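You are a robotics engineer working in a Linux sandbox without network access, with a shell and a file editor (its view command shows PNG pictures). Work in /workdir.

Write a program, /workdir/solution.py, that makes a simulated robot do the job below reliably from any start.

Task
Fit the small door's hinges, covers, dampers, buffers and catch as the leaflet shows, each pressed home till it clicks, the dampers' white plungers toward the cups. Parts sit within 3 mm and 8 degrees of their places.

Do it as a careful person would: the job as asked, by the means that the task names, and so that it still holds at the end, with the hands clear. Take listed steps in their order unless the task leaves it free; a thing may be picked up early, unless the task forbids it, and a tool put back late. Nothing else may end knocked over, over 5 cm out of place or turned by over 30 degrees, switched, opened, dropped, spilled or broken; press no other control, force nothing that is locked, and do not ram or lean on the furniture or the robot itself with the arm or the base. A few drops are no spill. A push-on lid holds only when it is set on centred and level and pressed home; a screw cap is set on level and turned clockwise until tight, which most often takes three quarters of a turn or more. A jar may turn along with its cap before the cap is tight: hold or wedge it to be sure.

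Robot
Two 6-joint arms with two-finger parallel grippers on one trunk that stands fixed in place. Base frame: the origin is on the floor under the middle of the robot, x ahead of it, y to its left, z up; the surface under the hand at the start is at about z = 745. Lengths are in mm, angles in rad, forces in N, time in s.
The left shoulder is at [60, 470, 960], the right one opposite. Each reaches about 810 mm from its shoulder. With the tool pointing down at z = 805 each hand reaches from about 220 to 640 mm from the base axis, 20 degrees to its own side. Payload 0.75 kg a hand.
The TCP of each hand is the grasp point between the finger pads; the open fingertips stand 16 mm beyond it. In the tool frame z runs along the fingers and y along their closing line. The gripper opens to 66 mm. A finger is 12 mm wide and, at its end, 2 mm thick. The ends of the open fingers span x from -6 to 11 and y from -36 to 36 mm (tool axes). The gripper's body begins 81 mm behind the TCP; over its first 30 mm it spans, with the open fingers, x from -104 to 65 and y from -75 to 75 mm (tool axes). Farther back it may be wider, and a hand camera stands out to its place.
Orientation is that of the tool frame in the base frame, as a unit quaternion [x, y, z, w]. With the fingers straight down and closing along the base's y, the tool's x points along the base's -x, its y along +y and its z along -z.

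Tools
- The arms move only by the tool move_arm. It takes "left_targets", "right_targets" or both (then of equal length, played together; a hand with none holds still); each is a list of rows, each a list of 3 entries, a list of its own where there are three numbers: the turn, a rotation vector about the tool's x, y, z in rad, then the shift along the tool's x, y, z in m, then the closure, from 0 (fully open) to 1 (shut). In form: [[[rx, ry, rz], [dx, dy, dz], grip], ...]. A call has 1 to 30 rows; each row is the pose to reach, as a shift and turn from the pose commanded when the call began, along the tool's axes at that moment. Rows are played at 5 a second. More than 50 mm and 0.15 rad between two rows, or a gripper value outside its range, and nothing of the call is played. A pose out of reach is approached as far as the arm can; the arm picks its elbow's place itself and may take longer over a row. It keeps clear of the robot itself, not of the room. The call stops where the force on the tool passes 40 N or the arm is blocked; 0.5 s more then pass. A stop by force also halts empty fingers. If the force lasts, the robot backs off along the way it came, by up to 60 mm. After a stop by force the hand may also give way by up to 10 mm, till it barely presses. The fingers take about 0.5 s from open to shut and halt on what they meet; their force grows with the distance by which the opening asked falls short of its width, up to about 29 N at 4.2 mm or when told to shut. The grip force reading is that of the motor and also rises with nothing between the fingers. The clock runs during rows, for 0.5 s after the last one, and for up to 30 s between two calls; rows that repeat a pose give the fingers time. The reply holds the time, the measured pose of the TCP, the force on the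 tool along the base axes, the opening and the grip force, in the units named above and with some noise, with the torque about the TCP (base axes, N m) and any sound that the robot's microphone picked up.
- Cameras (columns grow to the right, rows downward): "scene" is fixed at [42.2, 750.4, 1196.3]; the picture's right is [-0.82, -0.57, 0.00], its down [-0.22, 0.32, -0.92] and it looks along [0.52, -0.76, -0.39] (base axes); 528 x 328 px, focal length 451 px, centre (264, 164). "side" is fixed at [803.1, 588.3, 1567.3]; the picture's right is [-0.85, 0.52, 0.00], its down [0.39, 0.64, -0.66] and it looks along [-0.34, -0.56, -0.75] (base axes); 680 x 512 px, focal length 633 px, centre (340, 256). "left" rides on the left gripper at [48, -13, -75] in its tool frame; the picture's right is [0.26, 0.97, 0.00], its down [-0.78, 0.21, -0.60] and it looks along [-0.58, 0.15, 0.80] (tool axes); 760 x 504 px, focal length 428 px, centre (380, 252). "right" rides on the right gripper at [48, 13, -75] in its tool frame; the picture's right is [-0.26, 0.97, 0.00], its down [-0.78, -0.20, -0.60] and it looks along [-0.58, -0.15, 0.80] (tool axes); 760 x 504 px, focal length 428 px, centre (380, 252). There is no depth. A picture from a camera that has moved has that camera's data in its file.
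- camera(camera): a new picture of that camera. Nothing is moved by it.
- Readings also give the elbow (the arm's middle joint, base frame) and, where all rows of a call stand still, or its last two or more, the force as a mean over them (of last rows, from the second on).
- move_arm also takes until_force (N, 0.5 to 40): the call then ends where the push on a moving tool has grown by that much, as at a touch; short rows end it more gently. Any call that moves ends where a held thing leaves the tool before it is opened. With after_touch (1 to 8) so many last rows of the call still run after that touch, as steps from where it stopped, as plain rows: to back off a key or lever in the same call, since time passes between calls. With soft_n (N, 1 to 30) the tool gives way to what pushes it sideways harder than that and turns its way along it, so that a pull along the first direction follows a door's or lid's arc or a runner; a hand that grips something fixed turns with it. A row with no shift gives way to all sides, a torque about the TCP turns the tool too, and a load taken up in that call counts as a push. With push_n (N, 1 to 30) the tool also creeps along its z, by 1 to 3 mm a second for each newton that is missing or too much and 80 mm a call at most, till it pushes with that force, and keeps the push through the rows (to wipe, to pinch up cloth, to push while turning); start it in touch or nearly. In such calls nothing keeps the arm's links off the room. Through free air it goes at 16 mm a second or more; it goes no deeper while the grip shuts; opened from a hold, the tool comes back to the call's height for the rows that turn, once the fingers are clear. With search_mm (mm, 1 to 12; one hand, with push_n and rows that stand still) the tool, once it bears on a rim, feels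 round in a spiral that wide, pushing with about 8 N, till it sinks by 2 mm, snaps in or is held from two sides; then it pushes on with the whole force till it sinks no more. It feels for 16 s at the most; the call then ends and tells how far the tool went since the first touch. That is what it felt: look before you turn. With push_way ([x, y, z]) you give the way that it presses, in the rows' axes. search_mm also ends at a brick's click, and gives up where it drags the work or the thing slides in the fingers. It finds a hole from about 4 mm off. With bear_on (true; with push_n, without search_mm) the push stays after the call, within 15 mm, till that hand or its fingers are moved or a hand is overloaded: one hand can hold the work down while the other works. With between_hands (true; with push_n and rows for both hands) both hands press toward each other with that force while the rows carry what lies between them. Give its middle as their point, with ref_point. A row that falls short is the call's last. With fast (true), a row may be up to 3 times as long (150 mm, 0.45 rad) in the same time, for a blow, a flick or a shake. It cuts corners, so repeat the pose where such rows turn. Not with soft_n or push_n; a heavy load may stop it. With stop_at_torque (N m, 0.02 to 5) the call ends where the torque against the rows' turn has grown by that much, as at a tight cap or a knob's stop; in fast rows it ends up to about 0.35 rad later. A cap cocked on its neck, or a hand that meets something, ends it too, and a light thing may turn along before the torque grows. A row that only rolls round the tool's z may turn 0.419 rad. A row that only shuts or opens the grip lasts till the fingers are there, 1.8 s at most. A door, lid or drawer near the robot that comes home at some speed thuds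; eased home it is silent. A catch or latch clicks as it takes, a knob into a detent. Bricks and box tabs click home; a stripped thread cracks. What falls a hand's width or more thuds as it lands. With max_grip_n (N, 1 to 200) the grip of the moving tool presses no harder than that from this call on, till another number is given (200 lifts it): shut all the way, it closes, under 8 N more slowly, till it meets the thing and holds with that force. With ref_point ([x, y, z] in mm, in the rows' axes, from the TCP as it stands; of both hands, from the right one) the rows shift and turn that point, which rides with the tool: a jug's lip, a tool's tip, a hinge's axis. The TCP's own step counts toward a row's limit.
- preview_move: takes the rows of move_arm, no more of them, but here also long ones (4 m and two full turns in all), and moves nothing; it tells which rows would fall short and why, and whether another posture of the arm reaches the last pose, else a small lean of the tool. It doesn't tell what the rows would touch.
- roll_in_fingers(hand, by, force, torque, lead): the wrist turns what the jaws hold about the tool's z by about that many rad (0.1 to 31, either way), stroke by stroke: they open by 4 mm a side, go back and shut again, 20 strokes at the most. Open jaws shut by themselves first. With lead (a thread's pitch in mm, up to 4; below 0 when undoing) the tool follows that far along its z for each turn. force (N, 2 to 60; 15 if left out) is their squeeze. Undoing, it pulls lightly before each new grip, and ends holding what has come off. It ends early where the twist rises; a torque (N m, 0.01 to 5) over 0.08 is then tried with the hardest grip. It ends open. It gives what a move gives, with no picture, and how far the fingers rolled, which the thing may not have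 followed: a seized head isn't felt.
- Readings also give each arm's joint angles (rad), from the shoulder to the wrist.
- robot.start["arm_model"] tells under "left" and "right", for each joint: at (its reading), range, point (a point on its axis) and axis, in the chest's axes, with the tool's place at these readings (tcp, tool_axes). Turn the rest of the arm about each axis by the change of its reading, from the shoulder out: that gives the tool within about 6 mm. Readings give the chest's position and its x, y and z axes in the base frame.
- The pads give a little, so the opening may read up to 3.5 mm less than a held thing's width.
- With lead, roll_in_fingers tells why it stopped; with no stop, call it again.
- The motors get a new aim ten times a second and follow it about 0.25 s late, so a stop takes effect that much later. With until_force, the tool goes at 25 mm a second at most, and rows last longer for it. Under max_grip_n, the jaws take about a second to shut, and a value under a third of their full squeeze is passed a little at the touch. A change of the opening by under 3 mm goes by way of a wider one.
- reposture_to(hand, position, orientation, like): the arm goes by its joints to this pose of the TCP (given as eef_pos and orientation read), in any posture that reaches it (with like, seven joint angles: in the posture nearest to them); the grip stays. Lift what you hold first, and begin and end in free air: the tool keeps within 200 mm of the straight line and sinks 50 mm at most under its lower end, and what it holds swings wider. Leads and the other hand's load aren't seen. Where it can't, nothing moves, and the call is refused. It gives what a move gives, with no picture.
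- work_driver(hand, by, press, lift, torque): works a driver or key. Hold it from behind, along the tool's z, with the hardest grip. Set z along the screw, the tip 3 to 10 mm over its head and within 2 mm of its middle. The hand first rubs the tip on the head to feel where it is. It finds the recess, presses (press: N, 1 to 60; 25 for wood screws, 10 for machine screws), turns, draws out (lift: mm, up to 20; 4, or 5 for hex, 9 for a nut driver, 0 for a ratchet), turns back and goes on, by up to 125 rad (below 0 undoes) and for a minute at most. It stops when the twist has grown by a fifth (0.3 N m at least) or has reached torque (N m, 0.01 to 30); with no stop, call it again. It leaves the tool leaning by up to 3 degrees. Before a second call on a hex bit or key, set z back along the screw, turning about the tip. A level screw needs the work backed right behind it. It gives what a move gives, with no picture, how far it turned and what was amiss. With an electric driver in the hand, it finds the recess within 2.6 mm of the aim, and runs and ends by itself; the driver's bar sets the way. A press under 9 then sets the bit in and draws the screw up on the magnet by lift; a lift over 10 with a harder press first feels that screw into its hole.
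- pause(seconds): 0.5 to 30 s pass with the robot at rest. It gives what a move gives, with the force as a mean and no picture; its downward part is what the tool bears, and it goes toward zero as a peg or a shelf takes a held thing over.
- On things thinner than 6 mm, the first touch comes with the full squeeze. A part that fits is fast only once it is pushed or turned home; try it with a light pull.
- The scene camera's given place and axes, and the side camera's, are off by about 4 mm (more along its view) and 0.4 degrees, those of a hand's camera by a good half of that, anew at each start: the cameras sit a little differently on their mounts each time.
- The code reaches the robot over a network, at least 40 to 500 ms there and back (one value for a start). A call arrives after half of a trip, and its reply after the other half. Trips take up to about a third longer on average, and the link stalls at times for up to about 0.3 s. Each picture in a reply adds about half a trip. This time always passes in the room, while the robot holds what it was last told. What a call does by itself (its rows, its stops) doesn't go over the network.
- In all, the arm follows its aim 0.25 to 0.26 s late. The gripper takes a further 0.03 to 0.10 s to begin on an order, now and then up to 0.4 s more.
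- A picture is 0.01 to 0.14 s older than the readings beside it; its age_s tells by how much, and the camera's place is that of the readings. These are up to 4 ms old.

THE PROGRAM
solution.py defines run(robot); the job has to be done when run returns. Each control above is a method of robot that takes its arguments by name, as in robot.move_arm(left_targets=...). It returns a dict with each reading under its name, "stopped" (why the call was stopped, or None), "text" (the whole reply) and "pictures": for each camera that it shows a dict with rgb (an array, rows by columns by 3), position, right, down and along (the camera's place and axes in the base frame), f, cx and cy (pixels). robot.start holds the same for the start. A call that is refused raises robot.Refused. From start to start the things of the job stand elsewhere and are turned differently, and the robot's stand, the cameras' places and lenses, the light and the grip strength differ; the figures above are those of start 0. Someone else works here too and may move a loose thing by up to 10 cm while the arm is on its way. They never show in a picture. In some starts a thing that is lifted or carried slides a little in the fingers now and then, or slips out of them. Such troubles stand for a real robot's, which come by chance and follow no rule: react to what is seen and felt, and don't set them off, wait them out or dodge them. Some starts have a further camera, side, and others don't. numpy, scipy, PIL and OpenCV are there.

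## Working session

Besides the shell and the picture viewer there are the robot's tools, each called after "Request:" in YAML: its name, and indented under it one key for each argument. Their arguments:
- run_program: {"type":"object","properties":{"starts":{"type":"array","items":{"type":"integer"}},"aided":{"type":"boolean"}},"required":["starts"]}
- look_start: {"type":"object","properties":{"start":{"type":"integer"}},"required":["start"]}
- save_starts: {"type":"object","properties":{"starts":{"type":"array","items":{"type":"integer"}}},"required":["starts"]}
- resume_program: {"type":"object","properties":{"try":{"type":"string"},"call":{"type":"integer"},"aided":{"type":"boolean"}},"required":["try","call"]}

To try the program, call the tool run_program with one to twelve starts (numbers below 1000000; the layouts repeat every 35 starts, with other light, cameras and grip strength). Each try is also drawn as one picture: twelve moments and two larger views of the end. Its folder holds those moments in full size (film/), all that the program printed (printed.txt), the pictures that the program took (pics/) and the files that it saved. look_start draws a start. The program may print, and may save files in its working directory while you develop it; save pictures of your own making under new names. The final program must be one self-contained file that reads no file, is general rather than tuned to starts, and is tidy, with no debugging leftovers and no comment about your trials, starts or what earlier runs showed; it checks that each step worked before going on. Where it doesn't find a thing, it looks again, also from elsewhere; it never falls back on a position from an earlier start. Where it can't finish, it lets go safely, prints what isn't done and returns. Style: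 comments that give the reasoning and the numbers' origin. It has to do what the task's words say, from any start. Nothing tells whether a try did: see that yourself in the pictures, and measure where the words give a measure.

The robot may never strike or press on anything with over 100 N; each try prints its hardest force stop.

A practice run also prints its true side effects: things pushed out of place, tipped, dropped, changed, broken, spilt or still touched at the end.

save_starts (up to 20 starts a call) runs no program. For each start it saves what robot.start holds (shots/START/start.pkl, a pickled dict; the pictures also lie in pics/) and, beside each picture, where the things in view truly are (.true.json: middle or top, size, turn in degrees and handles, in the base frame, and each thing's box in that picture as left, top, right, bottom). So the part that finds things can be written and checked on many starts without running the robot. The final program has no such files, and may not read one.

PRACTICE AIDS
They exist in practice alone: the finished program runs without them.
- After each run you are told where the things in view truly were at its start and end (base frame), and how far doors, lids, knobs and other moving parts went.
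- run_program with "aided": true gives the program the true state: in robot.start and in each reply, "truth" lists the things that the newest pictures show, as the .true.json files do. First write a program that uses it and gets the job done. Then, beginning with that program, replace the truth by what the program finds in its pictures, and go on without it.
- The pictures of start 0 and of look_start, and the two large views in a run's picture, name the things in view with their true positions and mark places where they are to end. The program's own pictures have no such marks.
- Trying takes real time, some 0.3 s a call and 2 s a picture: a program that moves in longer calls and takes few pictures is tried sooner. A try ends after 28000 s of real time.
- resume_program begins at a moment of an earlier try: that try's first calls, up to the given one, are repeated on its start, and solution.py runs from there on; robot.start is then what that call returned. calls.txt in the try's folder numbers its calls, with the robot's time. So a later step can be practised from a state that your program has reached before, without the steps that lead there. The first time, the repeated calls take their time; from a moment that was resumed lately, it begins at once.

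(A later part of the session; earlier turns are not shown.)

```bash
cd /workdir; cat src/e_parts.py src/g_cell.py
```

```text
# ----------------------------------------------------------- finding parts

class Fit:
    """A part's pose fitted to the edges in several views at once."""

    def __init__(self, kind, first, views, reaches, prior=None):
        """reaches are in mm; prior is a pose and the covariance of a twist in that pose's frame."""
        expected, doubt = prior or (first, None)
        about = adjoint(shift(-kind.middle))
        if doubt is None:
            information = about.T @ np.linalg.inv(spread([20, 20, 1 if kind.axial else 20], kind.radius / 2)) @ about
        else:
            information = np.linalg.inv(doubt)
        self.kind, self.pose = kind, first
        slack = [np.zeros(6) for _ in views]      # each camera may give a little, as far as it is in doubt
        for reach in reaches:
            normal = information.copy()
            side = information @ untwist(inv(self.pose) @ expected) * (doubt is not None)
            self.matched, self.total, kept = np.zeros(len(views)), np.zeros(len(views)), []
            for i, view in enumerate(views):
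                T = twist(slack[i]) @ inv(view.pose) @ self.pose
                pixels = np.clip(reach * view.focal / max(apply(T, kind.middle)[2], 50), 2, 16)
                rows, offset, weight, self.total[i] = view.measure(
                    kind.shape, T, pixels, view.blockers if reach < 1.5 else ())
                self.matched[i] = weight @ np.exp(-.5 * offset ** 2)
                weighted = rows.T * (.7 * weight * robust(offset, max(.6 * pixels, 1.2)))
                stiff, A = np.linalg.inv(view.doubt), adjoint(T)
                own = weighted @ rows
                give = np.linalg.inv(own + stiff)
                pull = weighted @ offset - stiff @ slack[i]
                normal += A.T @ (own - own @ give @ own) @ A
                side = side + A.T @ (weighted @ offset - own @ give @ pull)
                kept.append((give, pull, own @ A))
            step = np.linalg.solve(normal, side)
            slack = [s + give @ (pull - coupling @ step) for s, (give, pull, coupling) in zip(slack, kept)]
            self.pose = self.pose @ twist(step)
        self.doubt = np.linalg.inv(normal)
        self.share = self.matched.sum() / max(self.total.sum(), 1)
        self.merit = self.matched.sum() - (kind.plain - .15) * self.total.sum()

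    @property
    def middle(self):
        return apply(self.pose, self.kind.middle)


def edge_channels(view, point, cells, mm):
    """Eight maps round a point, one per direction of edge, in cells of mm; the jig's own edges count little."""
    image, scale = view.crop(view.image, point, 4 * cells, mm / 4)
    gx, gy = (cv2.Scharr(image, -1, *d) / 32 / min(scale, 1) for d in ((1, 0), (0, 1)))
    gx, gy = (2 * g - g.mean(2, keepdims=True) for g in (gx, gy))      # a change of hue counts double
    xx, yy, xy = (gx * gx).mean(2), (gy * gy).mean(2), (gx * gy).mean(2)
    strength, way = np.hypot(xx - yy, 2 * xy), np.arctan2(2 * xy, xx - yy) / 2
    free = view.crop(cv2.erode(view.free, np.ones((5, 5))), point, 4 * cells, mm / 4)[0]
    lines = view.crop(view.backdrop()[1].astype('f4'), point, 4 * cells, mm / 4)[0]
    strength = strength / (strength + 12) * free * (1 - .75 * lines)
    maps = [(strength * np.cos(way - k * np.pi / 8) ** 12).reshape(cells, 4, cells, 4).max((1, 3)) for k in range(8)]
    maps = np.array([cv2.GaussianBlur(m.astype('f4'), (0, 0), .7) for m in maps])
    return maps - .6 * maps.mean(0)


def search(kind, views, point, span, tries=10):
    """The best pose of a part of this kind whose middle is within span mm of the point, or None.

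    Outlines of the part in every attitude are slid over each view; the places
    on which the views agree are fitted properly and compared.
    """
    views = [v for v in views if v.usable(v.project(point))]
    if len(views) < 2:
        return None
    mm = kind.radius / 14
    reach = int(span / mm) + 2
    cells, wide = 2 * (reach + 19) + 1, 2 * reach + 1
    steps = np.arange(2 - reach, reach - 1) * mm
    offsets = np.array(list(itertools.product(steps, steps, steps)))
    offsets = offsets[(norm(offsets) <= span + mm) & (point[2] + offsets[:, 2] > TABLE)]
    scores, places = [], []
    for view in views:
        seen, R = apply(inv(view.pose), point), view.pose[:3, :3].T

        def cell(offset):
            return (view.pixels(seen + offset) - view.pixels(seen)) * seen[2] / view.focal / mm

        points, tangents = kind.outlines(unit(view.pose[:3, 3] - point) @ kind.turns)
        turned = (R @ kind.turns).transpose(0, 2, 1)
        at = cell(points @ turned)
        along = cell((points + .1 * tangents) @ turned) - at
        way = np.round(np.arctan2(along[..., 0], -along[..., 1]) * 8 / np.pi).astype(int) % 8
        at = np.clip(np.round(at), -19, 19).astype(int) + 19
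        windows = np.lib.stride_tricks.sliding_window_view(edge_channels(view, point, cells, mm), (wide, wide), (1, 2))
        windows = np.ascontiguousarray(windows * 400).astype('i2')
        scores.append(sum(windows[way[:, k], at[:, k, 1], at[:, k, 0]] for k in range(64)).reshape(len(at), -1))
        place = np.clip(np.round(cell(offsets @ R.T)), -reach, reach).astype(int) + reach
        places.append(place[:, 1] * wide + place[:, 0])
    likely = np.argsort(-sum(s.max(1).astype(int) for s in scores))[:500]
    joint = sum(s[likely][:, place].astype('f4') for s, place in zip(scores, places))
    guesses = []
    for i in np.argsort(-joint.max(1)):
        R, middle = kind.turns[likely[i]], point + offsets[joint[i].argmax()]
        guess = pose(R, middle - R @ kind.middle)
        if -3 * mm < jig_distance(apply(guess, kind.corners)).min() < 3 * mm + 6 and \
                not any(alike(kind, guess, other, 2.5 * mm, 22) for other in guesses):
            guesses.append(guess)
        if len(guesses) == tries:
            break
    fits = sorted((Fit(kind, g, views, mm * np.array([2, 2, 1.3, .8, .5, .3])) for g in guesses), key=lambda f: -f.merit)
    fits = [Fit(kind, f.pose, views, (1.4, 1.4, 1, .8, .5)) for f in fits[:3]]
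    return max(fits, key=lambda f: f.merit, default=None)


def apart(kind, a, b):
    """How far apart two poses of a part look, in mm and degrees."""
    if kind.axial:
        degrees = angle(a[:3, 2], b[:3, 2])
    else:
        degrees = min(np.degrees(norm(rotvec(a[:3, :3].T @ b[:3, :3] @ turn(Z, yaw))))
                      for yaw in ((0, 180) if kind is COVER else (0,)))
    return norm(apply(a, kind.middle) - apply(b, kind.middle)), degrees


def alike(kind, a, b, mm, degrees):
    return all(np.less(apart(kind, a, b), (mm, degrees)))


def half_turn(kind, axis):
    return shift(kind.middle) @ pose(turn(axis, 180)) @ shift(-kind.middle)


def like_before(T, before):
    """A cover's lips hardly show, so it is taken to lie in that one of its four ways which is nearest to before."""
    return max([T] + [T @ half_turn(COVER, axis) for axis in (X, Y, Z)],
               key=lambda way: np.trace(way[:3, :3].T @ before[:3, :3]))


def lay_flat(fit, views, before, relief):
    """Refits a cover as lying flat on what is under it, unless that fits much worse.

    Its outline tells little about its roll. A fall may have rolled it over: the lips then show as faint lines.
    """
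    along = fit.pose[:3, 1]
    level = pose(frame(Z - along * along[2], np.cross(along, Z)), fit.middle) @ shift(-COVER.middle)
    level, fits = like_before(level, before), []
    for T in level, level @ half_turn(COVER, Y):
        T = shift(0, 0, -relief.gap(apply(T, COVER.skin), 0)) @ T
        fits.append(Fit(COVER, T, views, (2, 1.4, 1, .7, .5), (T, spread([3, 1, 5], [3, 3, .5]))))
    best = max(fits, key=lambda each: each.share + .06 * (each.pose[2, 2] < 0) + .05 * (each is fits[0]))
    return best if best.share > fit.share - .12 else Fit(COVER, like_before(fit.pose, before), views, (1, .7, .5))


class Survey:
    """Finds parts in pictures of the whole table: first by their odd colour, then by their outline."""

    CELL = 3.

    def __init__(self, views, relief, leaflet):
        self.views = views
        # The table is 1200 mm wide, with the jig in its middle.
        x, y = np.mgrid[-330:270:self.CELL, -570:571:self.CELL]
        self.grid = np.dstack([x, y, 0 * x])
        self.grid[..., 2] = 7 - relief.gap(self.grid[:, :, None], 0)
        card = Shape()
        card.solid(np.r_[box(0, 0, -210, 210, 0, 312), box(180, 180, -210, 210, 104, 104)])
        for view in views:
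            view.paint(view.free, card, inv(view.pose) @ leaflet, 0, 3)
        self.tints, self.odds, self.plains = zip(*(view.tints() for view in views))
        self.plains = [plain.astype('f4') for plain in self.plains]

    def explain(self, kind, T):
        """Takes a known part, with the rim of its shadow, out of the pictures."""
        for view, plain in zip(self.views, self.plains):
            view.paint(view.free, kind.shape, inv(view.pose) @ T, 0, 2)
            view.paint(plain, kind.shape, inv(view.pose) @ T, 0, 2, lambda pixels: pixels / 2)

    def pooled(self, kind):
        """How much each place of the table looks like this kind; a geometric mean, so that the views have to agree."""
        total, weights = np.log(.3) * .4, .4
        for view, odd, plain in zip(self.views, self.odds, self.plains):
            # The hinge takes on any colour. Shadows change the brightness by a third, but hardly the hue.
            odd = norm(odd / [.1, .1, .35]) if kind is HINGE else odd[..., :2] @ unit(kind.tint[:2]) / .1
            maps = cv2.GaussianBlur(np.dstack([np.clip(odd, 0, 2) * plain, plain]).astype('f4'), (0, 0), 1.5)
            at = (view.project(self.grid) / 2 - .25).astype('f4')
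            odd, seen = cv2.remap(maps, at, None, cv2.INTER_LINEAR).transpose(2, 0, 1)
            weight = seen * (seen > .3) * (360 / norm(self.grid - view.pose[:3, 3])) ** 2
            total, weights = total + weight * np.log(odd / np.maximum(seen, .3) + .2), weights + weight
        return (np.exp(total / weights) - .2) * (self.grid[..., 2] < 20)

    def nearest(self, point):
        """The four views that show this point best."""
        def seen(view):
            around = view.usable(view.project(point + circle(0, 0, 0, 14, 8))).mean()
            return view.usable(view.project(point)) * around / norm(view.pose[:3, 3] - point)
        return [view for view in sorted(self.views, key=seen)[-4:] if seen(view)]

    def off_colour(self, fit):
        """By how many spreads the colour inside a fitted outline differs from its kind's."""
        tints = [fit.kind.tint[None]]
        for view, tint, plain in zip(self.views, self.tints, self.plains):
            inside = np.zeros(plain.shape, 'u1')
            view.paint(inside, fit.kind.shape, inv(view.pose) @ fit.pose, to_canvas=lambda pixels: pixels / 2)
            tints.append(tint[cv2.erode(inside, np.ones((2, 2))) * plain > 0])
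        return norm((np.median(np.vstack(tints), 0) - fit.kind.tint) / fit.kind.tint_spread)

    def find(self, kind, count):
        """The poses of up to so many parts of this kind, from the blobs of about its size."""
        size = .3 * kind.radius / self.CELL
        blobs = cv2.GaussianBlur(self.pooled(kind), (0, 0), size)
        blobs -= .5 * cv2.GaussianBlur(blobs, (0, 0), 2 * size)
        fits = []      # scores and fits of different parts, the best first
        for _ in range(20):
            peak = np.unravel_index(blobs.argmax(), blobs.shape)
            if blobs[peak] < .15 or sum(score > kind.plain + .08 for score, _ in fits) >= count:
                break
            point = self.grid[peak]
            blobs[norm(self.grid[..., :2] - point[:2]) < .7 * kind.radius + 4] = 0
            fit = search(kind, self.nearest(point), point, .5 * kind.radius + 6)
            if fit:
                ranked = sorted(fits + [(fit.share - .08 * max(self.off_colour(fit) - 1.5, 0), fit)], key=lambda f: -f[0])
                fits = [(score, fit) for i, (score, fit) in enumerate(ranked) if score > .3 + .35 * kind.plain and all(
                    norm(fit.middle - better.middle) > min(kind.radius + 2, 25) for _, better in ranked[:i])]
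        for _, fit in fits[:count]:
            self.explain(kind, fit.pose)
        return [fit.pose for _, fit in fits[:count]]


# ---------------------------------------------------------------- the cell

class Cell:
    """The robot and what it knows of its table."""

    # Where each hand's camera looks in a survey: x, distance from the middle line, and the hand's roll.
    SURVEY = ((-120, 80, 30), (-120, 200, 30), (-60, 300, 30), (-40, 360, 0), (-60, 400, -30), (-160, 240, -30))

    def __init__(self, robot, jig, leaflet):
        self.robot, self.reply, self.jig, self.leaflet, self.parts = robot, robot.start, jig, leaflet, []
        self.heard = set()      # the sounds since this was last cleared: a part snaps home, or pops loose
        self.shaken = False     # the jig is known to have slid, but not exactly how far
        self.surveys, self.dice = 0, np.random.default_rng(0)
        self.arms = [Arm(self, name, jig) for name in HANDS]
        self.mapped = None, None
        for arm in self.arms:
            arm.find_fingers(robot.start['pictures'][arm.name])
            arm.look(robot.start['pictures'][arm.name])

    def call(self, name, **arguments):
        try:
            self.reply = getattr(self.robot, name)(**arguments)
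        except self.robot.Refused as refusal:
            raise Setback(f'refused: {refusal}') from refusal
        sounds = self.reply['text'].partition('heard:')[2]
        self.heard.update(sound for sound in ('snap', 'pop') if sound in sounds)
        if 'pop' in sounds:      # a part near a hand has come loose
            for part in self.parts:
                if any(norm(arm.tool()[:3, 3] - part.middle) < 110 for arm in self.arms):
                    part.fast, part.pokes = False, 0
        return self.reply

    def jig_slid(self, T):
        """The jig now stands at T in its former frame. What lies on its board has come along."""
        self.note('JIG SLID', T)
        self.jig, self.leaflet = self.jig @ T, inv(T) @ self.leaflet
        self.mapped, self.shaken = (None, None), False
        for part in self.parts:
            if box_distance(part.middle[None] * [1, 1, 0] + BOARD * Z, np.array([BOARD_BOX]))[0] > 0:
                part.pose = inv(T) @ part.pose
        for arm in self.arms:
            arm.rebase(inv(T))

    def other(self, arm):
        return self.arms[arm is self.arms[0]]

    def relief(self, without=None):
        parts = [p for p in self.parts if p is not without and all(p is not arm.load for arm in self.arms)]
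        key = [p.pose.tolist() for p in parts]
        if key != self.mapped[0]:
            self.mapped = key, Relief(self.jig, self.leaflet, parts)
        return self.mapped[1]

    def headroom(self, arm, tools):
        """How high the hand and its load are over everything within 12 mm sideways."""
        points = np.r_[finger_points(arm.opening)[::3], BODY_POINTS]
        if arm.load:
            points = np.r_[points, apply(arm.hold, arm.load.kind.skin[::25])]
        return self.relief().gap(apply(tools, points), 12)

    def above(self, arm, tool):
        """The pose straight over this one from which the hand may travel: lagging joints cut corners by 20 mm."""
        return shift(0, 0, max(0, 22 - self.headroom(arm, tool))) @ tool

    def home(self, arm):
        return pose(upright(), [-230, arm.side * 330, 230])

    def way(self, arm, goal):
        """Joint waypoints to the goal that keep clear of the table's things and of the other arm, or None."""
        start, home, other = arm.joints, arm.solve(self.home(arm)), self.other(arm)
        balls = arm_balls(other, other.joints)
        least, lowest = min(25, balls_gap(arm_balls(arm, start), balls) - 3), min(14, self.headroom(arm, arm.tool()) - 3)

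        def raised(joints, by, aside=0.):
            return arm.solve(shift(0, 0, by) @ arm.tool(joints)) + [aside * arm.side, 0, 0, 0, 0, 0]

        ways = [[goal]] + [[raised(start, by), raised(goal, by), goal] for by in (35, 90, 170)] + [
            [raised(start, by, aside), *stops, raised(goal, by, aside), goal]
            for by in (0, 90, 170) for stops in ([], [home]) for aside in (0, .15)]
        for way in ways:
            way = np.clip(way, *arm.limits.T)
            steps = [q for a, b in zip([start, *way], way) for q in arm.between(a, b, 30)]
            if self.headroom(arm, np.array([arm.tool(q) for q in steps])).min() > lowest and \
                    min(balls_gap(arm_balls(arm, q), balls) for q in steps) > least:
                return way
        return None

    def travel(self, arm, tool, polite=False):
        """Takes the hand straight up if need be, and across to this pose or to a safe height over it.

        An empty other hand that is in the way is sent home, unless this one is to be polite.
        """
        if self.headroom(arm, arm.tool()) < 19:
            arm.line(self.above(arm, arm.tool()), 12)
        other, goal = self.other(arm), arm.solve(self.above(arm, tool))
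        gap = balls_gap(arm_balls(arm, arm.solve(tool)), arm_balls(other, other.joints))
        way = self.way(arm, goal)
        if not polite and not other.load and (way is None or len(way) > 3 or gap < 45):
            self.park(other)
            way = self.way(arm, goal)
        if way is None:
            arm.tried.append(tool)
            raise NoWay('no clear way')
        arm.follow(way)
        self.check_grip(arm)

    def check_grip(self, arm):
        if arm.load and arm.opening < 3:
            arm.load.lost, arm.load = True, None
            raise Setback('the part slipped out')

    def park(self, arm):
        if norm((self.home(arm) - arm.tool())[:3, 3]) > 30:
            self.travel(arm, self.home(arm), True)

    def hand_shapes(self, arm):
        tool = arm.tool()
        return [(finger_shape(arm.opening), tool), (BODY, tool)]

    def looks(self, arms, without=None):
        """Pictures from these hands, taken at once, with all that may stand in front of a part noted in them."""
        pictures = [self.robot.camera(camera=arm.name)['pictures'][arm.name] for arm in arms]
        for arm in self.arms:
            if arm.load:
                arm.load.pose = arm.tool() @ arm.hold
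        parts = [p for p in self.parts if not p.lost]
        near = [(p.kind.shape, p.pose) for p in parts if without and p is not without and
                norm(p.middle - without.middle) < 90]
        views = []
        for arm, picture in zip(arms, pictures):
            hands = self.hand_shapes(self.other(arm))
            view = arm.look(picture, hands + [(p.kind.shape, p.pose) for p in parts])
            view.blockers = [(shape, inv(view.pose) @ T) for shape, T in hands + near + [(JIG, np.eye(4))]]
            views.append(view)
        return views

    def look(self, arm, without=None):
        return self.looks([arm], without)[0]

    def outlooks(self, arm, target, distances, rolls=(0,), swings=(0,)):
        """Poses in reach and in free air from which this hand's camera sees the target, and their costs."""
        tools = np.array([arm.sighting(upright(lean, arm.bearing(target) + swing, roll), target, distance, 135)
                          for lean in (-15, 0, 10, 20, 30, 40, 50) for swing in swings for roll in rolls
                          for distance in distances])
        costs = posture_cost(arm, tools)
        good = np.isfinite(costs)
        good[good] = self.headroom(arm, tools[good]) > 22
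        return tools[good], costs[good]

    def watch(self, arm, part, tool):
        """Sets the other hand's camera where it best sees the part that this arm will hold at that pose, if it can."""
        eye, T = self.other(arm), tool @ arm.hold
        points = apply(T, part.kind.skin[::len(part.kind.skin) // 120])
        points = points[points[:, 2] < T[2, 3] + 14]
        target, balls = points.mean(0), arm_balls(arm, arm.solve(tool))
        shapes = [(finger_shape(arm.opening), tool), (BODY, tool)] + [
            (p.kind.shape, p.pose) for p in self.parts if p is not part and norm(p.middle - target) < 90]
        own = (tool @ arm.lens)[:3, 3] - target
        tools, costs = self.outlooks(eye, target, (170, 200, 235, 275, 320, 370, 430), (-40, 0, 40), range(-60, 61, 20))
        lines = (tools @ eye.lens)[:, :3, 3] - target
        merits = 200 / norm(lines) * norm(np.cross(unit(lines), unit(own))) / (1 + .1 * costs)
        merits *= np.minimum(unit(lines)[:, 2] / .45, 1)
        best = 0, None
        for i in np.argsort(-merits):
            if merits[i] > best[0] and balls_gap(arm_balls(eye, eye.solve(tools[i])), balls) > 60:
                hidden = np.any([shape.hides(apply(inv(S), points), apply(inv(S), target + lines[i]), 0)
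                                 for shape, S in shapes], 0)
                best = max(best, (merits[i] * (1.05 - hidden.mean()), i))
        if best[1] is None or self.way(eye, eye.solve(tools[best[1]])) is None:
            return False
        self.travel(eye, tools[best[1]], True)
        return True

    def tour(self, arm, tools, part=None):
        """Pictures from those of these poses that the hand can get to."""
        views = []
        for tool in tools:
            with contextlib.suppress(NoWay):
                self.travel(arm, tool)
                views.append(self.look(arm, part))
        return views

    def inspect(self, point, part=None):
        """Three close pictures of a place from different sides, by the arm that has the best view."""
        choices = []
        for arm in self.arms:
            tools, costs = self.outlooks(arm, point, (180, 220, 270, 340), range(-90, 91, 30), (-40, 0, 40))
            lines = (tools @ arm.lens)[:, :3, 3] - point
            costs = .3 * costs + norm(lines) / 100 + 6 * np.maximum(.6 - unit(lines)[:, 2], 0)
            chosen, total = [], 0
            for _ in range(3 * (len(costs) > 0)):
                chosen.append(costs.argmin())
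                total += costs.min()
                costs = costs + 3 * np.exp(-(norm(unit(lines) - unit(lines[chosen[-1]])) / .6) ** 2)
            chosen.sort(key=lambda i: arm.solve(tools[i])[5] * (1 if arm.joints[5] < 0 else -1))
            if chosen:
                choices.append((total - .002 * arm.side * point[1], arm, tools[chosen]))
        if not choices:
            raise Setback('no place to look from')
        _, arm, tools = min(choices, key=lambda choice: choice[0])
        arm.open_wide()
        views = self.tour(arm, tools, part)
        if len(views) < 2:
            raise Setback('no place to look from')
        return views

    def survey(self, wanted):
        """Looks over the whole table for those of the wanted kinds (one entry a part) that are not known.

        Each later survey looks from other places, and also where a part was last seen.
        """
        targets = np.array([(x, side * y, -side * roll) for side in (1, -1) for x, y, roll in self.SURVEY] + [
            (*part.middle[:2], roll) for part in self.parts if part.lost for roll in (-40, 40)], float)
        targets += self.dice.normal(size=targets.shape) * [50, 40, 15] * min(self.surveys / 2, 1)
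        self.surveys += 1
        covers = [part.pose for part in self.parts if part.lost and part.kind is COVER]
        self.parts, views = [part for part in self.parts if not part.lost], []
        for arm in self.arms:
            self.park(self.other(arm))
            arm.open_wide(66)
            for x, y, roll in targets[targets[:, 1] * arm.side > 0]:
                point = np.array([x, y, TABLE + 6])
                tools = np.array([arm.sighting(upright(lean, arm.bearing(point), roll), point, 360, 215)
                                  for lean in range(-20, 51, 10)])
                good = (arm.room(arm.solve(tools)) > .03) & (self.headroom(arm, tools) > 22)
                views += self.tour(arm, tools[good][:1])
        survey = Survey(views, Relief(self.jig, self.leaflet, []), self.leaflet)
        for part in self.parts:
            survey.explain(part.kind, part.pose)
        for kind in DAMPER, HINGE, COVER, CATCH, BUFFER:      # the plainest and largest first
            missing = wanted.count(kind) - sum(part.kind is kind for part in self.parts)
            for T in survey.find(kind, missing) if missing else ():
                if kind is COVER:      # one that was not seen before is first tried as it lies, without turning it round
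                    T = like_before(T, min(covers, key=lambda last: norm((last - T)[:3, 3]), default=np.eye(4)))
                self.parts.append(Part(kind, T))
        self.note('survey', [(p.kind.name, p.middle.round().tolist()) for p in self.parts])
```

```bash
cd /workdir; cat src/i_job.py
```

```text
# ----------------------------------------------------------------- the job

class Move:
    """One carry: the arm, its grasp and the skew with which it takes the part, and the tool's poses at both ends.

    Without a target the part is just put somewhere else, in the hope that it lies better there.
    """

    def __init__(self, cost, arm, grasp, skew, source, target, seating):
        self.cost, self.arm, self.grasp, self.skew = cost, arm, grasp, skew
        self.source, self.target, self.seating = source, target, seating


class Job(Cell):
    """Planning the carries, and making them."""

    CARRY = 6.      # the cost of setting a part down and taking it up again
    # The attitudes in which a part may be set down: its direction that points up, the cost,
    # and whether it settles so even if it is let go of 20 degrees askew.
    RESTS = {HINGE: [(HINGE.rests[0], 0, True)], COVER: [(Z, 0, True)],
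             DAMPER: [(Z, 0, True), (Y, 0, True), (-Y, 0, True), (X, 3, False)],
             BUFFER: [(X, 0, True), (Z, 1.5, False)],
             CATCH: [(CATCH.rests[2], 0, True), (X, .5, True), (Z, .5, False)]}
    # N: parts snap at 5 to 10, and slide in the fingers from 14 on. From 15 on, a push on a hinge's arm
    # (or on its damper) levers the hinge out again.
    PUSH = 12
    # Where the shut fingertips press on a part that stands in its seat, and how hard at the most.
    CROWN = {HINGE: ((10, 0, 1.5), 22), COVER: ((0, 0, 5.6), 20), DAMPER: ((4, 0, 13.2), 13),
             BUFFER: ((0, 0, 9.5), 20), CATCH: ((0, 0, 9), 20)}

    ELBOW_ROOM = .06      # rad that the joints should have left at a seat: pressing takes about that of the shoulder
    PATIENCE = 24         # steps for one seat; turning a part over takes three

    def __init__(self, robot, jig, leaflet):
        super().__init__(robot, jig, leaflet)
        self.seats, self.first_jig = seats(), jig

    def spots(self, part):
        """Free, flat places to set a part down on: three before the door, and one beyond each end of the board."""
        relief, size = self.relief(part), max(part.kind.radius, 32)
        others = np.array([p.middle[:2] for p in self.parts if p is not part] + [[1e3, 0]])
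        places = np.array([(x, y, TABLE) for x in range(-265, 1, 10) for y in range(-480, 481, 20)], float)
        merit = np.minimum(norm(places[:, None, :2] - others).min(1), 130)
        merit -= 1e3 * (relief.gap(places[:, None], 40) < -.1)
        front, end = BOARD_BOX[0] - 12 - size, BOARD_BOX[3] + 30 + size
        return [places[(merit - norm((places[:, :2] - wanted) * [.6, .3])).argmax()]
                for wanted in ((front, -220), (front, 0), (front, 220), (-80, -end), (-80, end))]

    def placings(self, part):
        """The poses in which the part may be set down, with their costs and whether they may be askew."""
        kind, relief, found = part.kind, self.relief(part), []
        for spot, (up, cost, askew) in itertools.product(self.spots(part), self.RESTS[kind]):
            for yaw in range(0, 1 if kind.axial and up[2] == 1 else 360, 30):
                R = turn(Z, yaw) @ frame(up, [1, .01, .02]).T
                T = pose(R, spot - [*(R @ kind.middle)[:2], (kind.corners @ R[2]).min()])
                if relief.gap(apply(T, kind.skin[::20]), 6) > -.5:
                    found.append((T, cost, askew))
        return found

    def plan(self, part, seat, aside=False):
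        """The first carry of the cheapest way into the seat, with up to three stops on the table; or None.

        With aside, that first carry is to end on the table.
        """
        kind, grasps, relief = part.kind, GRASPS[part.kind], self.relief(part)

        def options(T, wanted=True, skew=np.eye(4)):
            """Costs and tool poses of all grasps at T, for one arm after the other."""
            found = [grasp_costs(arm, kind, T, relief, wanted, skew) for arm in self.arms]
            return np.array([f[0] for f in found]), np.array([f[1] for f in found])

        def best(ends):
            """An end gives, for each arm and grasp, the cost from the carry's end on and the tool's pose there."""
            starts, later = np.array([take[0] for take in takes]), np.array([end[0] for end in ends])
            costs = starts.min(0) + grasps.costs + later.min(0)
            side, grasp = i = np.unravel_index(costs.argmin(), costs.shape)
            (_, sources, skew), (_, targets, seating) = takes[starts.argmin(0)[i]], ends[later.argmin(0)[i]]
            return Move(costs[i], self.arms[side], grasp, skew, sources[i], targets and targets(side, grasp), seating)

        def stop(costs, tools, askew):
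            """The costs of setting the part down at a placing, square or askew, and the tool's pose for that."""
            extra = np.where(askew or grasps.ASKEW == 0, .6 * np.abs(grasps.ASKEW), np.inf)
            costs = costs[:, grasps.neighbours] + extra[:, None]
            return costs.min(1), lambda side, grasp: tools[side, grasps.neighbours[costs[side, :, grasp].argmin(), grasp]]

        takes = [(*options(part.pose), np.eye(4))]
        # The fingertips may come down on the door a little early, for a part in a hole can be let go of and poked.
        early = shift(0, 0, 0 if kind is COVER else 1)
        seating, targets = options(early @ seat, grasps.seating > 0)
        ends = [(seating + (np.inf if aside else 0), lambda *i: inv(early) @ targets[i], True)]
        if best(ends).cost > self.CARRY + 2:
            placings = self.placings(part)
            tables = [options(T) for T, _, _ in placings]
            stops = [stop(*table, askew) for table, (_, _, askew) in zip(tables, placings)]
            price = self.CARRY + np.array([cost for _, cost, _ in placings])[:, None, None]
            taking, leaving = (np.array([costs for costs, _ in each]) for each in (tables, stops))
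            onward = seating
            for _ in range(3):
                rest = price + (taking + grasps.costs + onward).min((1, 2), keepdims=True)      # from each placing on
                onward = np.minimum(seating, (leaving + rest).min(0))
            ends += [(costs + later, tools, False) for (costs, tools), later in zip(stops, rest)]
            if best(ends).cost > 2 * self.CARRY:
                for skew, cost in SKEWS:
                    costs, tools = options(part.pose, skew=skew)
                    takes.append((costs + cost, tools, skew))
            if np.isfinite(seating).any():
                # The last resort is to tip it as far upright as may be, on its far end, and to let it topple.
                ways = grasps.tools[:, :3, 2]
                ahead = ((kind.middle - grasps.tools[:, :3, 3]) * ways).sum(1)
                ends.append((np.tile(55 + angle(ways, -kind.rests[0]) / 7 - ahead / 10, (2, 1)), None, False))
        move = best(ends)
        return move if np.isfinite(move.cost) else None

    def refit(self, part, views):
        """The best fit of a part near where it was last seen."""
        kind = part.kind
        fit = Fit(kind, part.pose, views, (2, 2, 1.4, 1, .7, .5))
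        if fit.share < kind.plain + .1 or kind.axial:
            fit = max(fit, search(kind, views, part.middle, .5 * kind.radius + 6) or fit, key=lambda fit: fit.merit)
        if kind is COVER:
            fit = lay_flat(fit, views, part.pose, self.relief(part))
        self.note('located', kind.name, round(fit.share, 2), fit.matched.round(), np.round(apart(kind, fit.pose, part.pose), 1), fit.pose)
        if fit.share < kind.plain - .15:
            part.lost = True
            raise Setback(f'the {kind.name} is not where it was')
        return fit

    def shut(self, arm, width, over=2.):
        """Shuts the fingers gently on something this wide; False if they end otherwise. The pads give by up to 3.5 mm."""
        arm.set_grip(*(width + np.array([4, 1, -2, -5, -5])), 0, 0)
        self.note('closed', arm.opening, width)
        return -4.5 < arm.opening - width < over

    def pick(self, part, move, views):
        arm, kind, tool = move.arm, part.kind, move.source
        width, relief = GRASPS[kind].widths[move.grasp], self.relief(part)
        spare = next((s for s in (14, 10, 7) if relief.gap(apply(tool, finger_points(width + s)), 2) > .7), 5)
        # The fingers come down along the part's sides, which need not be upright.
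        across = (tool @ inv(move.skew))[:3, 1]
        slant = across * [1, 1, 0] * across[2] / (across[2] ** 2 - 1)
        arm.tried.append(tool)
        arm.set_grip(width + spare)
        self.travel(arm, shift(30 * Z + 20 * slant) @ tool)
        # A last look: someone may have moved it meanwhile.
        fit = Fit(kind, part.pose, views + [self.look(arm, part)], (1.4, 1, .5))
        self.note('last look', fit.matched.round(), fit.total.round(), inv(part.pose) @ fit.pose)
        if fit.matched[-1] < .35 * fit.total[-1] - 3:
            raise Setback(f'the {kind.name} has moved')
        tool, part.pose = fit.pose @ inv(part.pose) @ tool, fit.pose
        self.heard.clear()
        arrived = arm.lower(tool, within=min(.15 * spare, 1.2), level=.8, slant=slant)
        if not arrived and (arm.tool() - tool)[2, 3] > 2.5:
            raise Setback(f'the fingers met something over the {kind.name}')
        for _ in range(4):      # the joints run on a little after each step
            arm.relax()
            off = apply(arm.tool(), NIP) - apply(tool, NIP)
            if abs(off[2]) < 1 and norm(off[:2]) < 2:
                break
            arm.lower(tool, within=1.2, level=.8, slant=slant)
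        if not self.shut(arm, width, 2 + 15 * norm(rotvec(move.skew[:3, :3]))):
            raise Setback(f'the fingers missed the {kind.name}')
        # The fingers have centred the part between them, whatever their own error was.
        error = inv(arm.tool()) @ tool
        arm.load, arm.hold = part, shift(error[:3, 3] * [1, 0, 1]) @ inv(GRASPS[kind].tools[move.grasp])
        part.pokes, part.fast = 0, False
        arm.line(shift(0, 0, 15) @ arm.tool(), 5)
        self.check_grip(arm)

    def find_hold(self, arm, eyes, trusting=True):
        """Measures how the part sits in the fingers, where it may have slid; False if it is not seen there."""
        self.check_grip(arm)
        part, kind = arm.load, arm.load.kind
        views, reaches = self.looks(eyes, part), (3, 2, 1.4, 1, .7, .5)
        part.pose = arm.tool() @ arm.hold
        # The pads leave it free to slide along them and to swing about the closing line.
        carry = adjoint(inv(arm.hold) @ shift(NIP))
        firm, slid = (carry @ spread(*sizes) @ carry.T for sizes in (([.6, 1, .6], .4), ([1.5, 8, 1.5], [2.5, .8, 2.5])))
        fit = Fit(kind, part.pose, views, reaches, (part.pose, slid))
        if fit.share < kind.plain:
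            guesses = [arm.tool() @ shift(NIP + [x, 0, z]) @ pose(turn(Y, swing)) @ shift(-NIP) @ arm.hold
                       for x in (-5, 0, 5) for z in (-4, 0, 4, 8) for swing in (-30, -15, 0, 15, 30)]
            fit = max([fit] + [Fit(kind, g, views, reaches, (g, slid)) for g in guesses], key=lambda fit: fit.merit)
            fit = Fit(kind, fit.pose, views, reaches[1:], (fit.pose, slid))
        self.note('hold', kind.name, (fit.matched / (fit.total + 1e-9)).round(2), fit.total.round(), inv(part.pose) @ fit.pose, np.sqrt(fit.doubt.diagonal()[3:]), arm.opening)
        if trusting:      # unless the pictures speak against it, it still sits as it was taken
            unmoved = Fit(kind, part.pose, views, reaches[2:], (part.pose, firm))
            self.note('firm', (unmoved.matched / (unmoved.total + 1e-9)).round(2), inv(part.pose) @ unmoved.pose)
            fit = unmoved if unmoved.share > fit.share - .04 else fit
        seen = fit.share > kind.plain - .2
        if seen:
            part.pose, arm.hold = fit.pose, inv(arm.tool()) @ fit.pose
        return seen

    def let_go(self, arm):
        """Opens the fingers a little and lifts the hand off. Any move before they are open could pull a part out."""
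        if arm.load:
            arm.load.pose, arm.load = arm.tool() @ arm.hold, None
        arm.set_grip(*(arm.opening + np.array([0, 3, 9, 9])))
        arm.relax()
        arm.line(shift(0, 0, 25) @ arm.tool(), 6)

    def hand_cost(self, arm, tools, leeway=1., least=.02):
        """What it costs to have the loaded hand there; its fingers may reach too low by leeway mm."""
        return posture_cost(arm, tools, least) + crowding_cost(
            self.relief(), shift(0, 0, leeway) @ tools, np.full(len(tools), arm.opening - 2))

    def grounded(self, arm, tools):
        """These poses, raised or lowered till the held part or a fingertip is on the table."""
        points = np.r_[apply(arm.hold, arm.load.kind.corners), finger_points(arm.opening)]
        tools = tools.copy()
        tools[..., 2, 3] += TABLE - apply(tools, points)[..., 2].min(-1)
        return tools

    def set_down(self, arm, tool):
        """Puts the held part on the table, with the hand at about this pose."""
        goal = tool @ arm.hold
        self.travel(arm, shift(0, 0, 25) @ tool)
        self.find_hold(arm, [arm])
        # A part that has slid is set down as it now sits, unless the hand can follow it.
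        following = self.grounded(arm, goal @ inv(arm.hold))
        tool = following if np.isfinite(self.hand_cost(arm, following[None]))[0] else self.grounded(arm, tool)
        self.heard.clear()
        arm.lower(tool, short=-1.5, within=2)
        self.let_go(arm)

    def put_away(self, arm):
        """Sets the held part down on a free spot, as nearly upright as the hand can turn it, or else in another rest."""
        kind = arm.load.kind
        tools = self.grounded(arm, np.array([
            pose(upright(lean, toward, roll), spot) for spot in self.spots(arm.load)
            for lean in (0, 10, 20, 30, 40, 48, 55) for toward in range(0, 360, 30) for roll in range(0, 360, 30)]))
        tilts = np.arccos(np.clip((tools @ arm.hold)[:, 2, :3] @ kind.rests.T, -1, 1))
        tilts = 6 * np.minimum(tilts[:, 0], 1.5 + tilts.min(1))
        best = np.argsort(posture_cost(arm, tools, .03) + tilts)[:1500]
        costs = self.hand_cost(arm, tools[best], least=.03) + tilts[best]
        costs[self.relief().gap(apply(tools[best] @ arm.hold, kind.skin[::40]), 6) < -.5] = np.inf
        if not np.isfinite(costs).any():
            raise Setback('no place to set it down')
        arm.tried.append(tools[best[costs.argmin()]])
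        self.set_down(arm, arm.tried[-1])

    def aim_at(self, arm, seat):
        """The tool's pose that has the held part in its seat. At the end of its reach it may be a few degrees off."""
        kind = arm.load.kind
        goal = aligned(kind, seat.pose, arm.tool() @ arm.hold)
        tilts = np.array([(0, 0, 0)] + [way * size for size in (2, 4) for way in circle(0, 0, 0, 1, 8)])
        tools = np.array([goal @ pose(rot(np.radians(tilt))) @ inv(arm.hold) for tilt in tilts])
        costs = self.hand_cost(arm, tools, max(kind.depth / 2, 2.2), .002) + 2 * norm(tilts)
        if not np.isfinite(costs).any():
            raise Setback(f'the {kind.name} has slid too far in the fingers')
        return tools[costs.argmin()]

    def insert(self, arm, seat, tool, width):
        """Brings the held part into its seat, presses it and lets go."""
        part, kind = arm.load, arm.load.kind
        tip, clip = -kind.depth * Z, kind in (COVER, DAMPER)
        arm.tried.append(tool)
        self.travel(arm, shift(0, 0, kind.depth + 25) @ tool)
        watched = self.watch(arm, part, shift(0, 0, kind.depth + 6) @ tool)
        eyes = [arm] + [self.other(arm)] * watched
        self.heard.clear()
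        arm.lower(tool, short=kind.depth + 7, within=2)
        # A miss may come from an error in the measuring, so later attempts aim a little beside it.
        nudges = .8 * np.array([0 * X, 0 * X, Y, -Y, -X, X])
        for attempt, nudge in enumerate(nudges):
            for turned in (False, True):
                arm.relax()
                if not (self.find_hold(arm, eyes, attempt == 0) and -3 < arm.opening - width < .8):
                    raise Setback(f'the {kind.name} does not sit squarely in the fingers')
                tool = shift(nudge) @ self.aim_at(arm, seat)
                if turned or norm(rotvec(tool[:3, :3].T @ arm.tool()[:3, :3])) < .06:
                    break
                arm.line(shift(0, 0, kind.depth + 9) @ tool)      # turn first, and measure anew
            point = apply(arm.hold, tip)

            def entered():
                return kind.depth + seat.pose[2, 3] - (arm.tool() @ arm.hold)[2, 3]

            # Only the chamfers, about 1 mm wide, guide it in. On the rim it is not pressed: it would swing.
            self.heard.clear()
            if arm.lower(tool, point, kind.depth + 1, .35):
                arm.lower(tool, point, max(kind.depth - 3.5, 0), .5)
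            if entered() > 3 and kind.depth > 5:
                arm.lower(tool, point, 1.5, 1.5)
            elif entered() > .8:
                arm.press(point, 6)
            inside = entered() > min(3.5, kind.depth - 2.5)
            if inside:
                arm.press(point, self.PUSH)
            self.note('inserted', kind.name, attempt, inside, self.heard, inv(aligned(kind, seat.pose, part.pose)) @ arm.tool() @ arm.hold)
            # What stands in its seat can be let go of and poked. A cover or a damper has 1 mm to spare sideways.
            beside = norm((arm.tool() @ arm.hold - seat.pose)[:2, 3]) > 1
            if self.heard or (inside and not (clip and beside and attempt < len(nudges) - 1)):
                break
            arm.relax()
            arm.line(shift(0, 0, kind.depth + 8) @ tool, 5)
        else:
            if kind is COVER:      # it rides so high only on its back
                arm.hold = arm.hold @ half_turn(kind, Y)
            raise Setback(f'the {kind.name} does not enter')
        self.let_go(arm)
        self.examine(part, seat, eyes, self.heard == {'snap'})

    def poke(self, part, seat):
        """Presses a part that stands in its seat with the shut fingertips."""
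        crown, most = self.CROWN[part.kind]
        crown, corners, choices = apply(part.pose, np.array(crown)), finger_points(0), []
        crown[2] -= min(self.relief().gap(crown[None], 1) + 1, 0)      # a hinge may already wear its cover
        corners = corners[corners[:, 2] == FINGER_TIP]
        for arm, lean, swing, roll in itertools.product(self.arms, range(0, 56, 5), (-25, 0, 25), range(-90, 91, 30)):
            R = upright(lean, arm.bearing(crown) + swing, roll)
            tip = corners[corners @ R[2] < (corners @ R[2]).min() + .6].mean(0)
            choices.append((arm, pose(R, crown - R @ tip), tip))
        tools = np.array([tool for _, tool, _ in choices])
        costs = np.concatenate([posture_cost(arm, shift(0, 0, -2) @ own, .005)
                                for arm, own in zip(self.arms, np.split(tools, 2))])
        costs += crowding_cost(self.relief(), shift(0, 0, 3) @ tools, np.zeros(len(tools))) + 2 * tools[:, 2, 0] ** 2
        part.pokes += 1
        if not np.isfinite(costs).any():
            raise Setback(f'no way to press the {part.kind.name}')
        arm, tool, tip = choices[costs.argmin()]
        self.note('poke', arm.name, angle(tool[:3, 2], -Z).round(), tip, costs.min())
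        arm.tried.append(tool)
        arm.open_wide()
        self.travel(arm, shift(0, 0, 25) @ tool)
        self.look(arm)
        arm.set_grip(0, 0)
        self.heard.clear()
        if arm.lower(tool, tip, 2, .7):
            arm.lower(tool, tip, -1, 1.2)
        arm.press(tip, most)
        pressed = arm.force[2] > .8 * most and norm((apply(arm.tool(), tip) - crown)[:2]) < 4
        self.note('poked', self.heard, apply(arm.tool(), tip) - crown, arm.force)
        arm.relax()
        arm.line(shift(0, 0, 25) @ arm.tool(), 6)
        self.examine(part, seat, [], self.heard == {'snap'}, pressed)
        if part.pokes == 2 and not part.fast:
            part.refusals += 1
            if part.kind is COVER and part.refusals % 2 == 0:      # then its long lip is on the wrong side
                part.pose = part.pose @ half_turn(COVER, Z)

    def examine(self, part, seat, eyes, snapped, pressed=False):
        """Looks whether a part is home.

        A snap is not always heard; one that has not snapped springs back by 1.3 mm, however hard it was pressed.
        """
        kind, goal = part.kind, aligned(part.kind, seat.pose, part.pose)

        def seated(views):
            return Fit(kind, goal, views, (3, 2, 1.4, 1, .7, .5), (goal, spread(6, 3)))

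        fit = seated(self.looks(eyes, part)) if len(eyes) > 1 else None
        if fit is None or fit.share < kind.plain:
            views = self.inspect(apply(goal, kind.middle), part)
            fit = seated(views)
            if fit.share < kind.plain - .08:
                self.note('not seated?', round(fit.share, 2), inv(goal) @ fit.pose)
                fit = self.refit(part, views)
        part.pose = fit.pose
        proud = part.pose[2, 3] - seat.pose[2, 3]
        part.fast = alike(kind, part.pose, seat.pose, 3, 6) and (snapped or (pressed and proud < .7))
        self.note('RESULT', kind.name, part.fast, self.heard, (fit.matched / (fit.total + 1e-9)).round(2), inv(aligned(kind, seat.pose, part.pose)) @ part.pose)

    def standing(self, seat):
        """The part that stands in this seat, pressed home or not; or None."""
        for part in self.parts:
            if part.kind is seat.kind and not part.lost and all(part is not arm.load for arm in self.arms):
                off = (part.pose - seat.pose)[:3, 3]
                if part.fast and norm(off) < 10 or (norm(off[:2]) < 2.5 and off[2] < max(part.kind.depth - 2, 2.5) and
                                                    apart(part.kind, part.pose, seat.pose)[1] < 14):
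                    return part
        return None

    def pull_nearer(self, seat):
        """Slides the jig a little toward the nearer arm if this seat is at the very end of its reach.

        The hand takes the post at that end of the board and pulls straight away from the jig's middle.
        Each mm frees 0.006 rad. The jig may end 50 mm from where it was; 38 leave room for the error.
        """
        grasps = GRASPS[seat.kind]
        tools = likenesses(seat.kind, seat.pose)[:, None] @ grasps.tools[grasps.seating > 0]
        rooms = [arm.room(arm.solve(tools[tools[..., 2, 2] < -.6])).max() for arm in self.arms]
        self.note('room', np.round(rooms, 3))
        wanted = min((2 * self.ELBOW_ROOM - max(rooms)) / .006, 38 - norm((self.jig - self.first_jig)[:2, 3]))
        if max(rooms) > self.ELBOW_ROOM or wanted < 8:
            return
        arm = self.arms[np.argmax(rooms)]
        post, width = np.array([-139.9, arm.side * 245, -5]), 16.
        tools = np.array([pose(R, post - R @ NIP) for R in (upright(lean) for lean in range(-30, 31, 10))])
        costs = posture_cost(arm, tools) + crowding_cost(self.relief(), tools, np.full(len(tools), width + 6))
        if not np.isfinite(costs).any():
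            return
        tool, way = tools[costs.argmin()], unit((post - [-25, 0, 0]) * [1, 1, 0])
        arm.set_grip(width + 10)
        self.travel(arm, shift(0, 0, 30) @ tool)
        self.look(arm)
        self.heard.clear()
        if not (arm.lower(tool, within=1, level=2) and self.shut(arm, width)):
            raise Setback('the fingers missed the post')
        tool, first = arm.tool(), arm.joints
        for far in range(4, 60, 4):      # the soft joints trail by some 10 mm under this load
            joints = arm.solve(shift(far * way) @ tool)
            arm.play([joints + arm.DRAG * np.clip((joints - first) / .002, -1, 1)] * 2)
            self.note('pull', far, (arm.tool() - tool)[:3, 3], arm.force)
            if (arm.tool() - tool)[:3, 3] @ way > wanted - 2:
                break
        arm.relax()
        self.jig_slid(shift((arm.tool() - tool)[:3, 3] * [1, 1, 0]))
        self.let_go(arm)
        self.shaken = True
        self.inspect(post + [70, 0, 0])

    def loose(self, seat):
        """The parts that stand in no other seat than this."""
        taken = [self.standing(other) for other in self.seats if other is not seat]
        return [part for part in self.parts if not part.lost and part not in taken]

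    def carry(self, seat):
        """One carry toward filling this seat."""
        kind = seat.kind
        self.pull_nearer(seat)
        # First comes what is in the way, or could not be taken any more once the seat is filled.
        outline = apply(seat.pose, kind.skin[::40])[:, None, :2]
        near = [p for p in self.loose(seat) if norm(outline - apply(p.pose, p.kind.skin[::40])[:, :2]).min() < 15]
        strays = [p for p in near if p.kind is not kind and p.shifts < 2]
        parts = strays[:1] or [p for p in near if p.kind is kind] or [p for p in self.loose(seat) if p.kind is kind]
        if not parts:
            raise Setback(f'no {kind.name} is in sight')
        place = next(s for s in self.undone() if s.kind is strays[0].kind).pose if strays else seat.pose
        moves = [self.plan(part, place) for part in parts * (len(parts) > 1)]
        part = parts[np.argmin([move.cost if move else 1e3 + self.dice.random() for move in moves] or 0)]
        part.shifts += bool(strays)
        views = self.inspect(part.middle, part)
        part.pose = self.refit(part, views).pose
        move = self.plan(part, place, bool(strays))
        if move is None:
            raise Setback(f'no way to take the {part.kind.name}')
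        self.note('move', part.kind.name, move.arm.name, round(move.cost, 1), move.seating, move.grasp, 'skew', np.degrees(rotvec(move.skew[:3, :3])).round(), 'leans', angle(move.source[:3, 2], -Z).round(), move.target is not None and angle(move.target[:3, 2], -Z).round())
        self.pick(part, move, views)
        if move.target is None:
            return self.put_away(move.arm)
        grasps = GRASPS[part.kind]
        tool = move.target @ inv(move.arm.hold @ grasps.tools[move.grasp])
        if move.seating:
            self.insert(move.arm, seat, tool, grasps.widths[move.grasp])
        else:
            self.set_down(move.arm, tool)

    def free_hands(self):
        """After a setback: what is still held is put away, and the hands are lifted clear."""
        for arm in self.arms:
            try:
                self.check_grip(arm)
                if arm.load:
                    self.put_away(arm)
            except Setback as setback:
                self.note('in free_hands', setback)
                if arm.load:      # down as far as it goes, wherever that is
                    self.heard.clear()
                    arm.lower(shift(0, 0, -self.headroom(arm, arm.tool())) @ arm.tool(), within=3)
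            if arm.load or arm.grip > .95:
                self.let_go(arm)

    def fill(self, seat):
        """One step toward having a part home in this seat."""
        self.free_hands()
        wanted = [each.kind for each in self.seats]
        if any(part.lost for part in self.parts) or all(part.kind is not seat.kind for part in self.loose(seat)):
            self.survey(wanted)
            if len(self.parts) < len(wanted):
                self.survey(wanted)
        part = self.standing(seat)
        if part and part.pokes < 2:
            self.poke(part, seat)
        else:
            self.carry(seat)

    def undone(self):
        return [seat for seat in self.seats if not getattr(self.standing(seat), 'fast', False)]

    def attempt(self, step, *arguments):
        """Takes a step; False if it ends in a setback."""
        try:
            step(*arguments)
        except (Setback, np.linalg.LinAlgError) as setback:
            print('setback:', setback)
            return False
        return True

    def withdraw(self):
        self.free_hands()
        for arm in self.arms:
            self.park(arm)

    def work(self):
        """Fills the seats in their order, and stops at one that will not be filled."""
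        while self.undone() and self.undone()[0].tries < self.PATIENCE:
            seat = self.undone()[0]
            seat.tries += 1
            self.note('step', seat)
            self.attempt(self.fill, seat)
        for _ in range(3):
            if self.attempt(self.withdraw):
                break


def run(robot):
    pictures = robot.start['pictures']
    fixed = [name for name in ('scene', 'side') if name in pictures]
    views = [View(pictures[name]) for name in fixed]
    # If the first pictures do not show the jig and its leaflet: new ones, and then the hands' cameras too.
    for again in (fixed, fixed + list(HANDS), []):
        jig = find_jig(views)
        leaflet = None if jig is None else find_leaflet(views, jig)
        if leaflet is not None:
            break
        views = [View(robot.camera(camera=name)['pictures'][name]) for name in again]
    else:
        return print('Nothing is done: the jig and its leaflet are not in sight.')
    job = Job(robot, jig, leaflet)
    job.work()
    undone = ', '.join(seat.name for seat in job.undone())
    print(f'Not done: {undone}.' if undone else 'All parts are home.')
```

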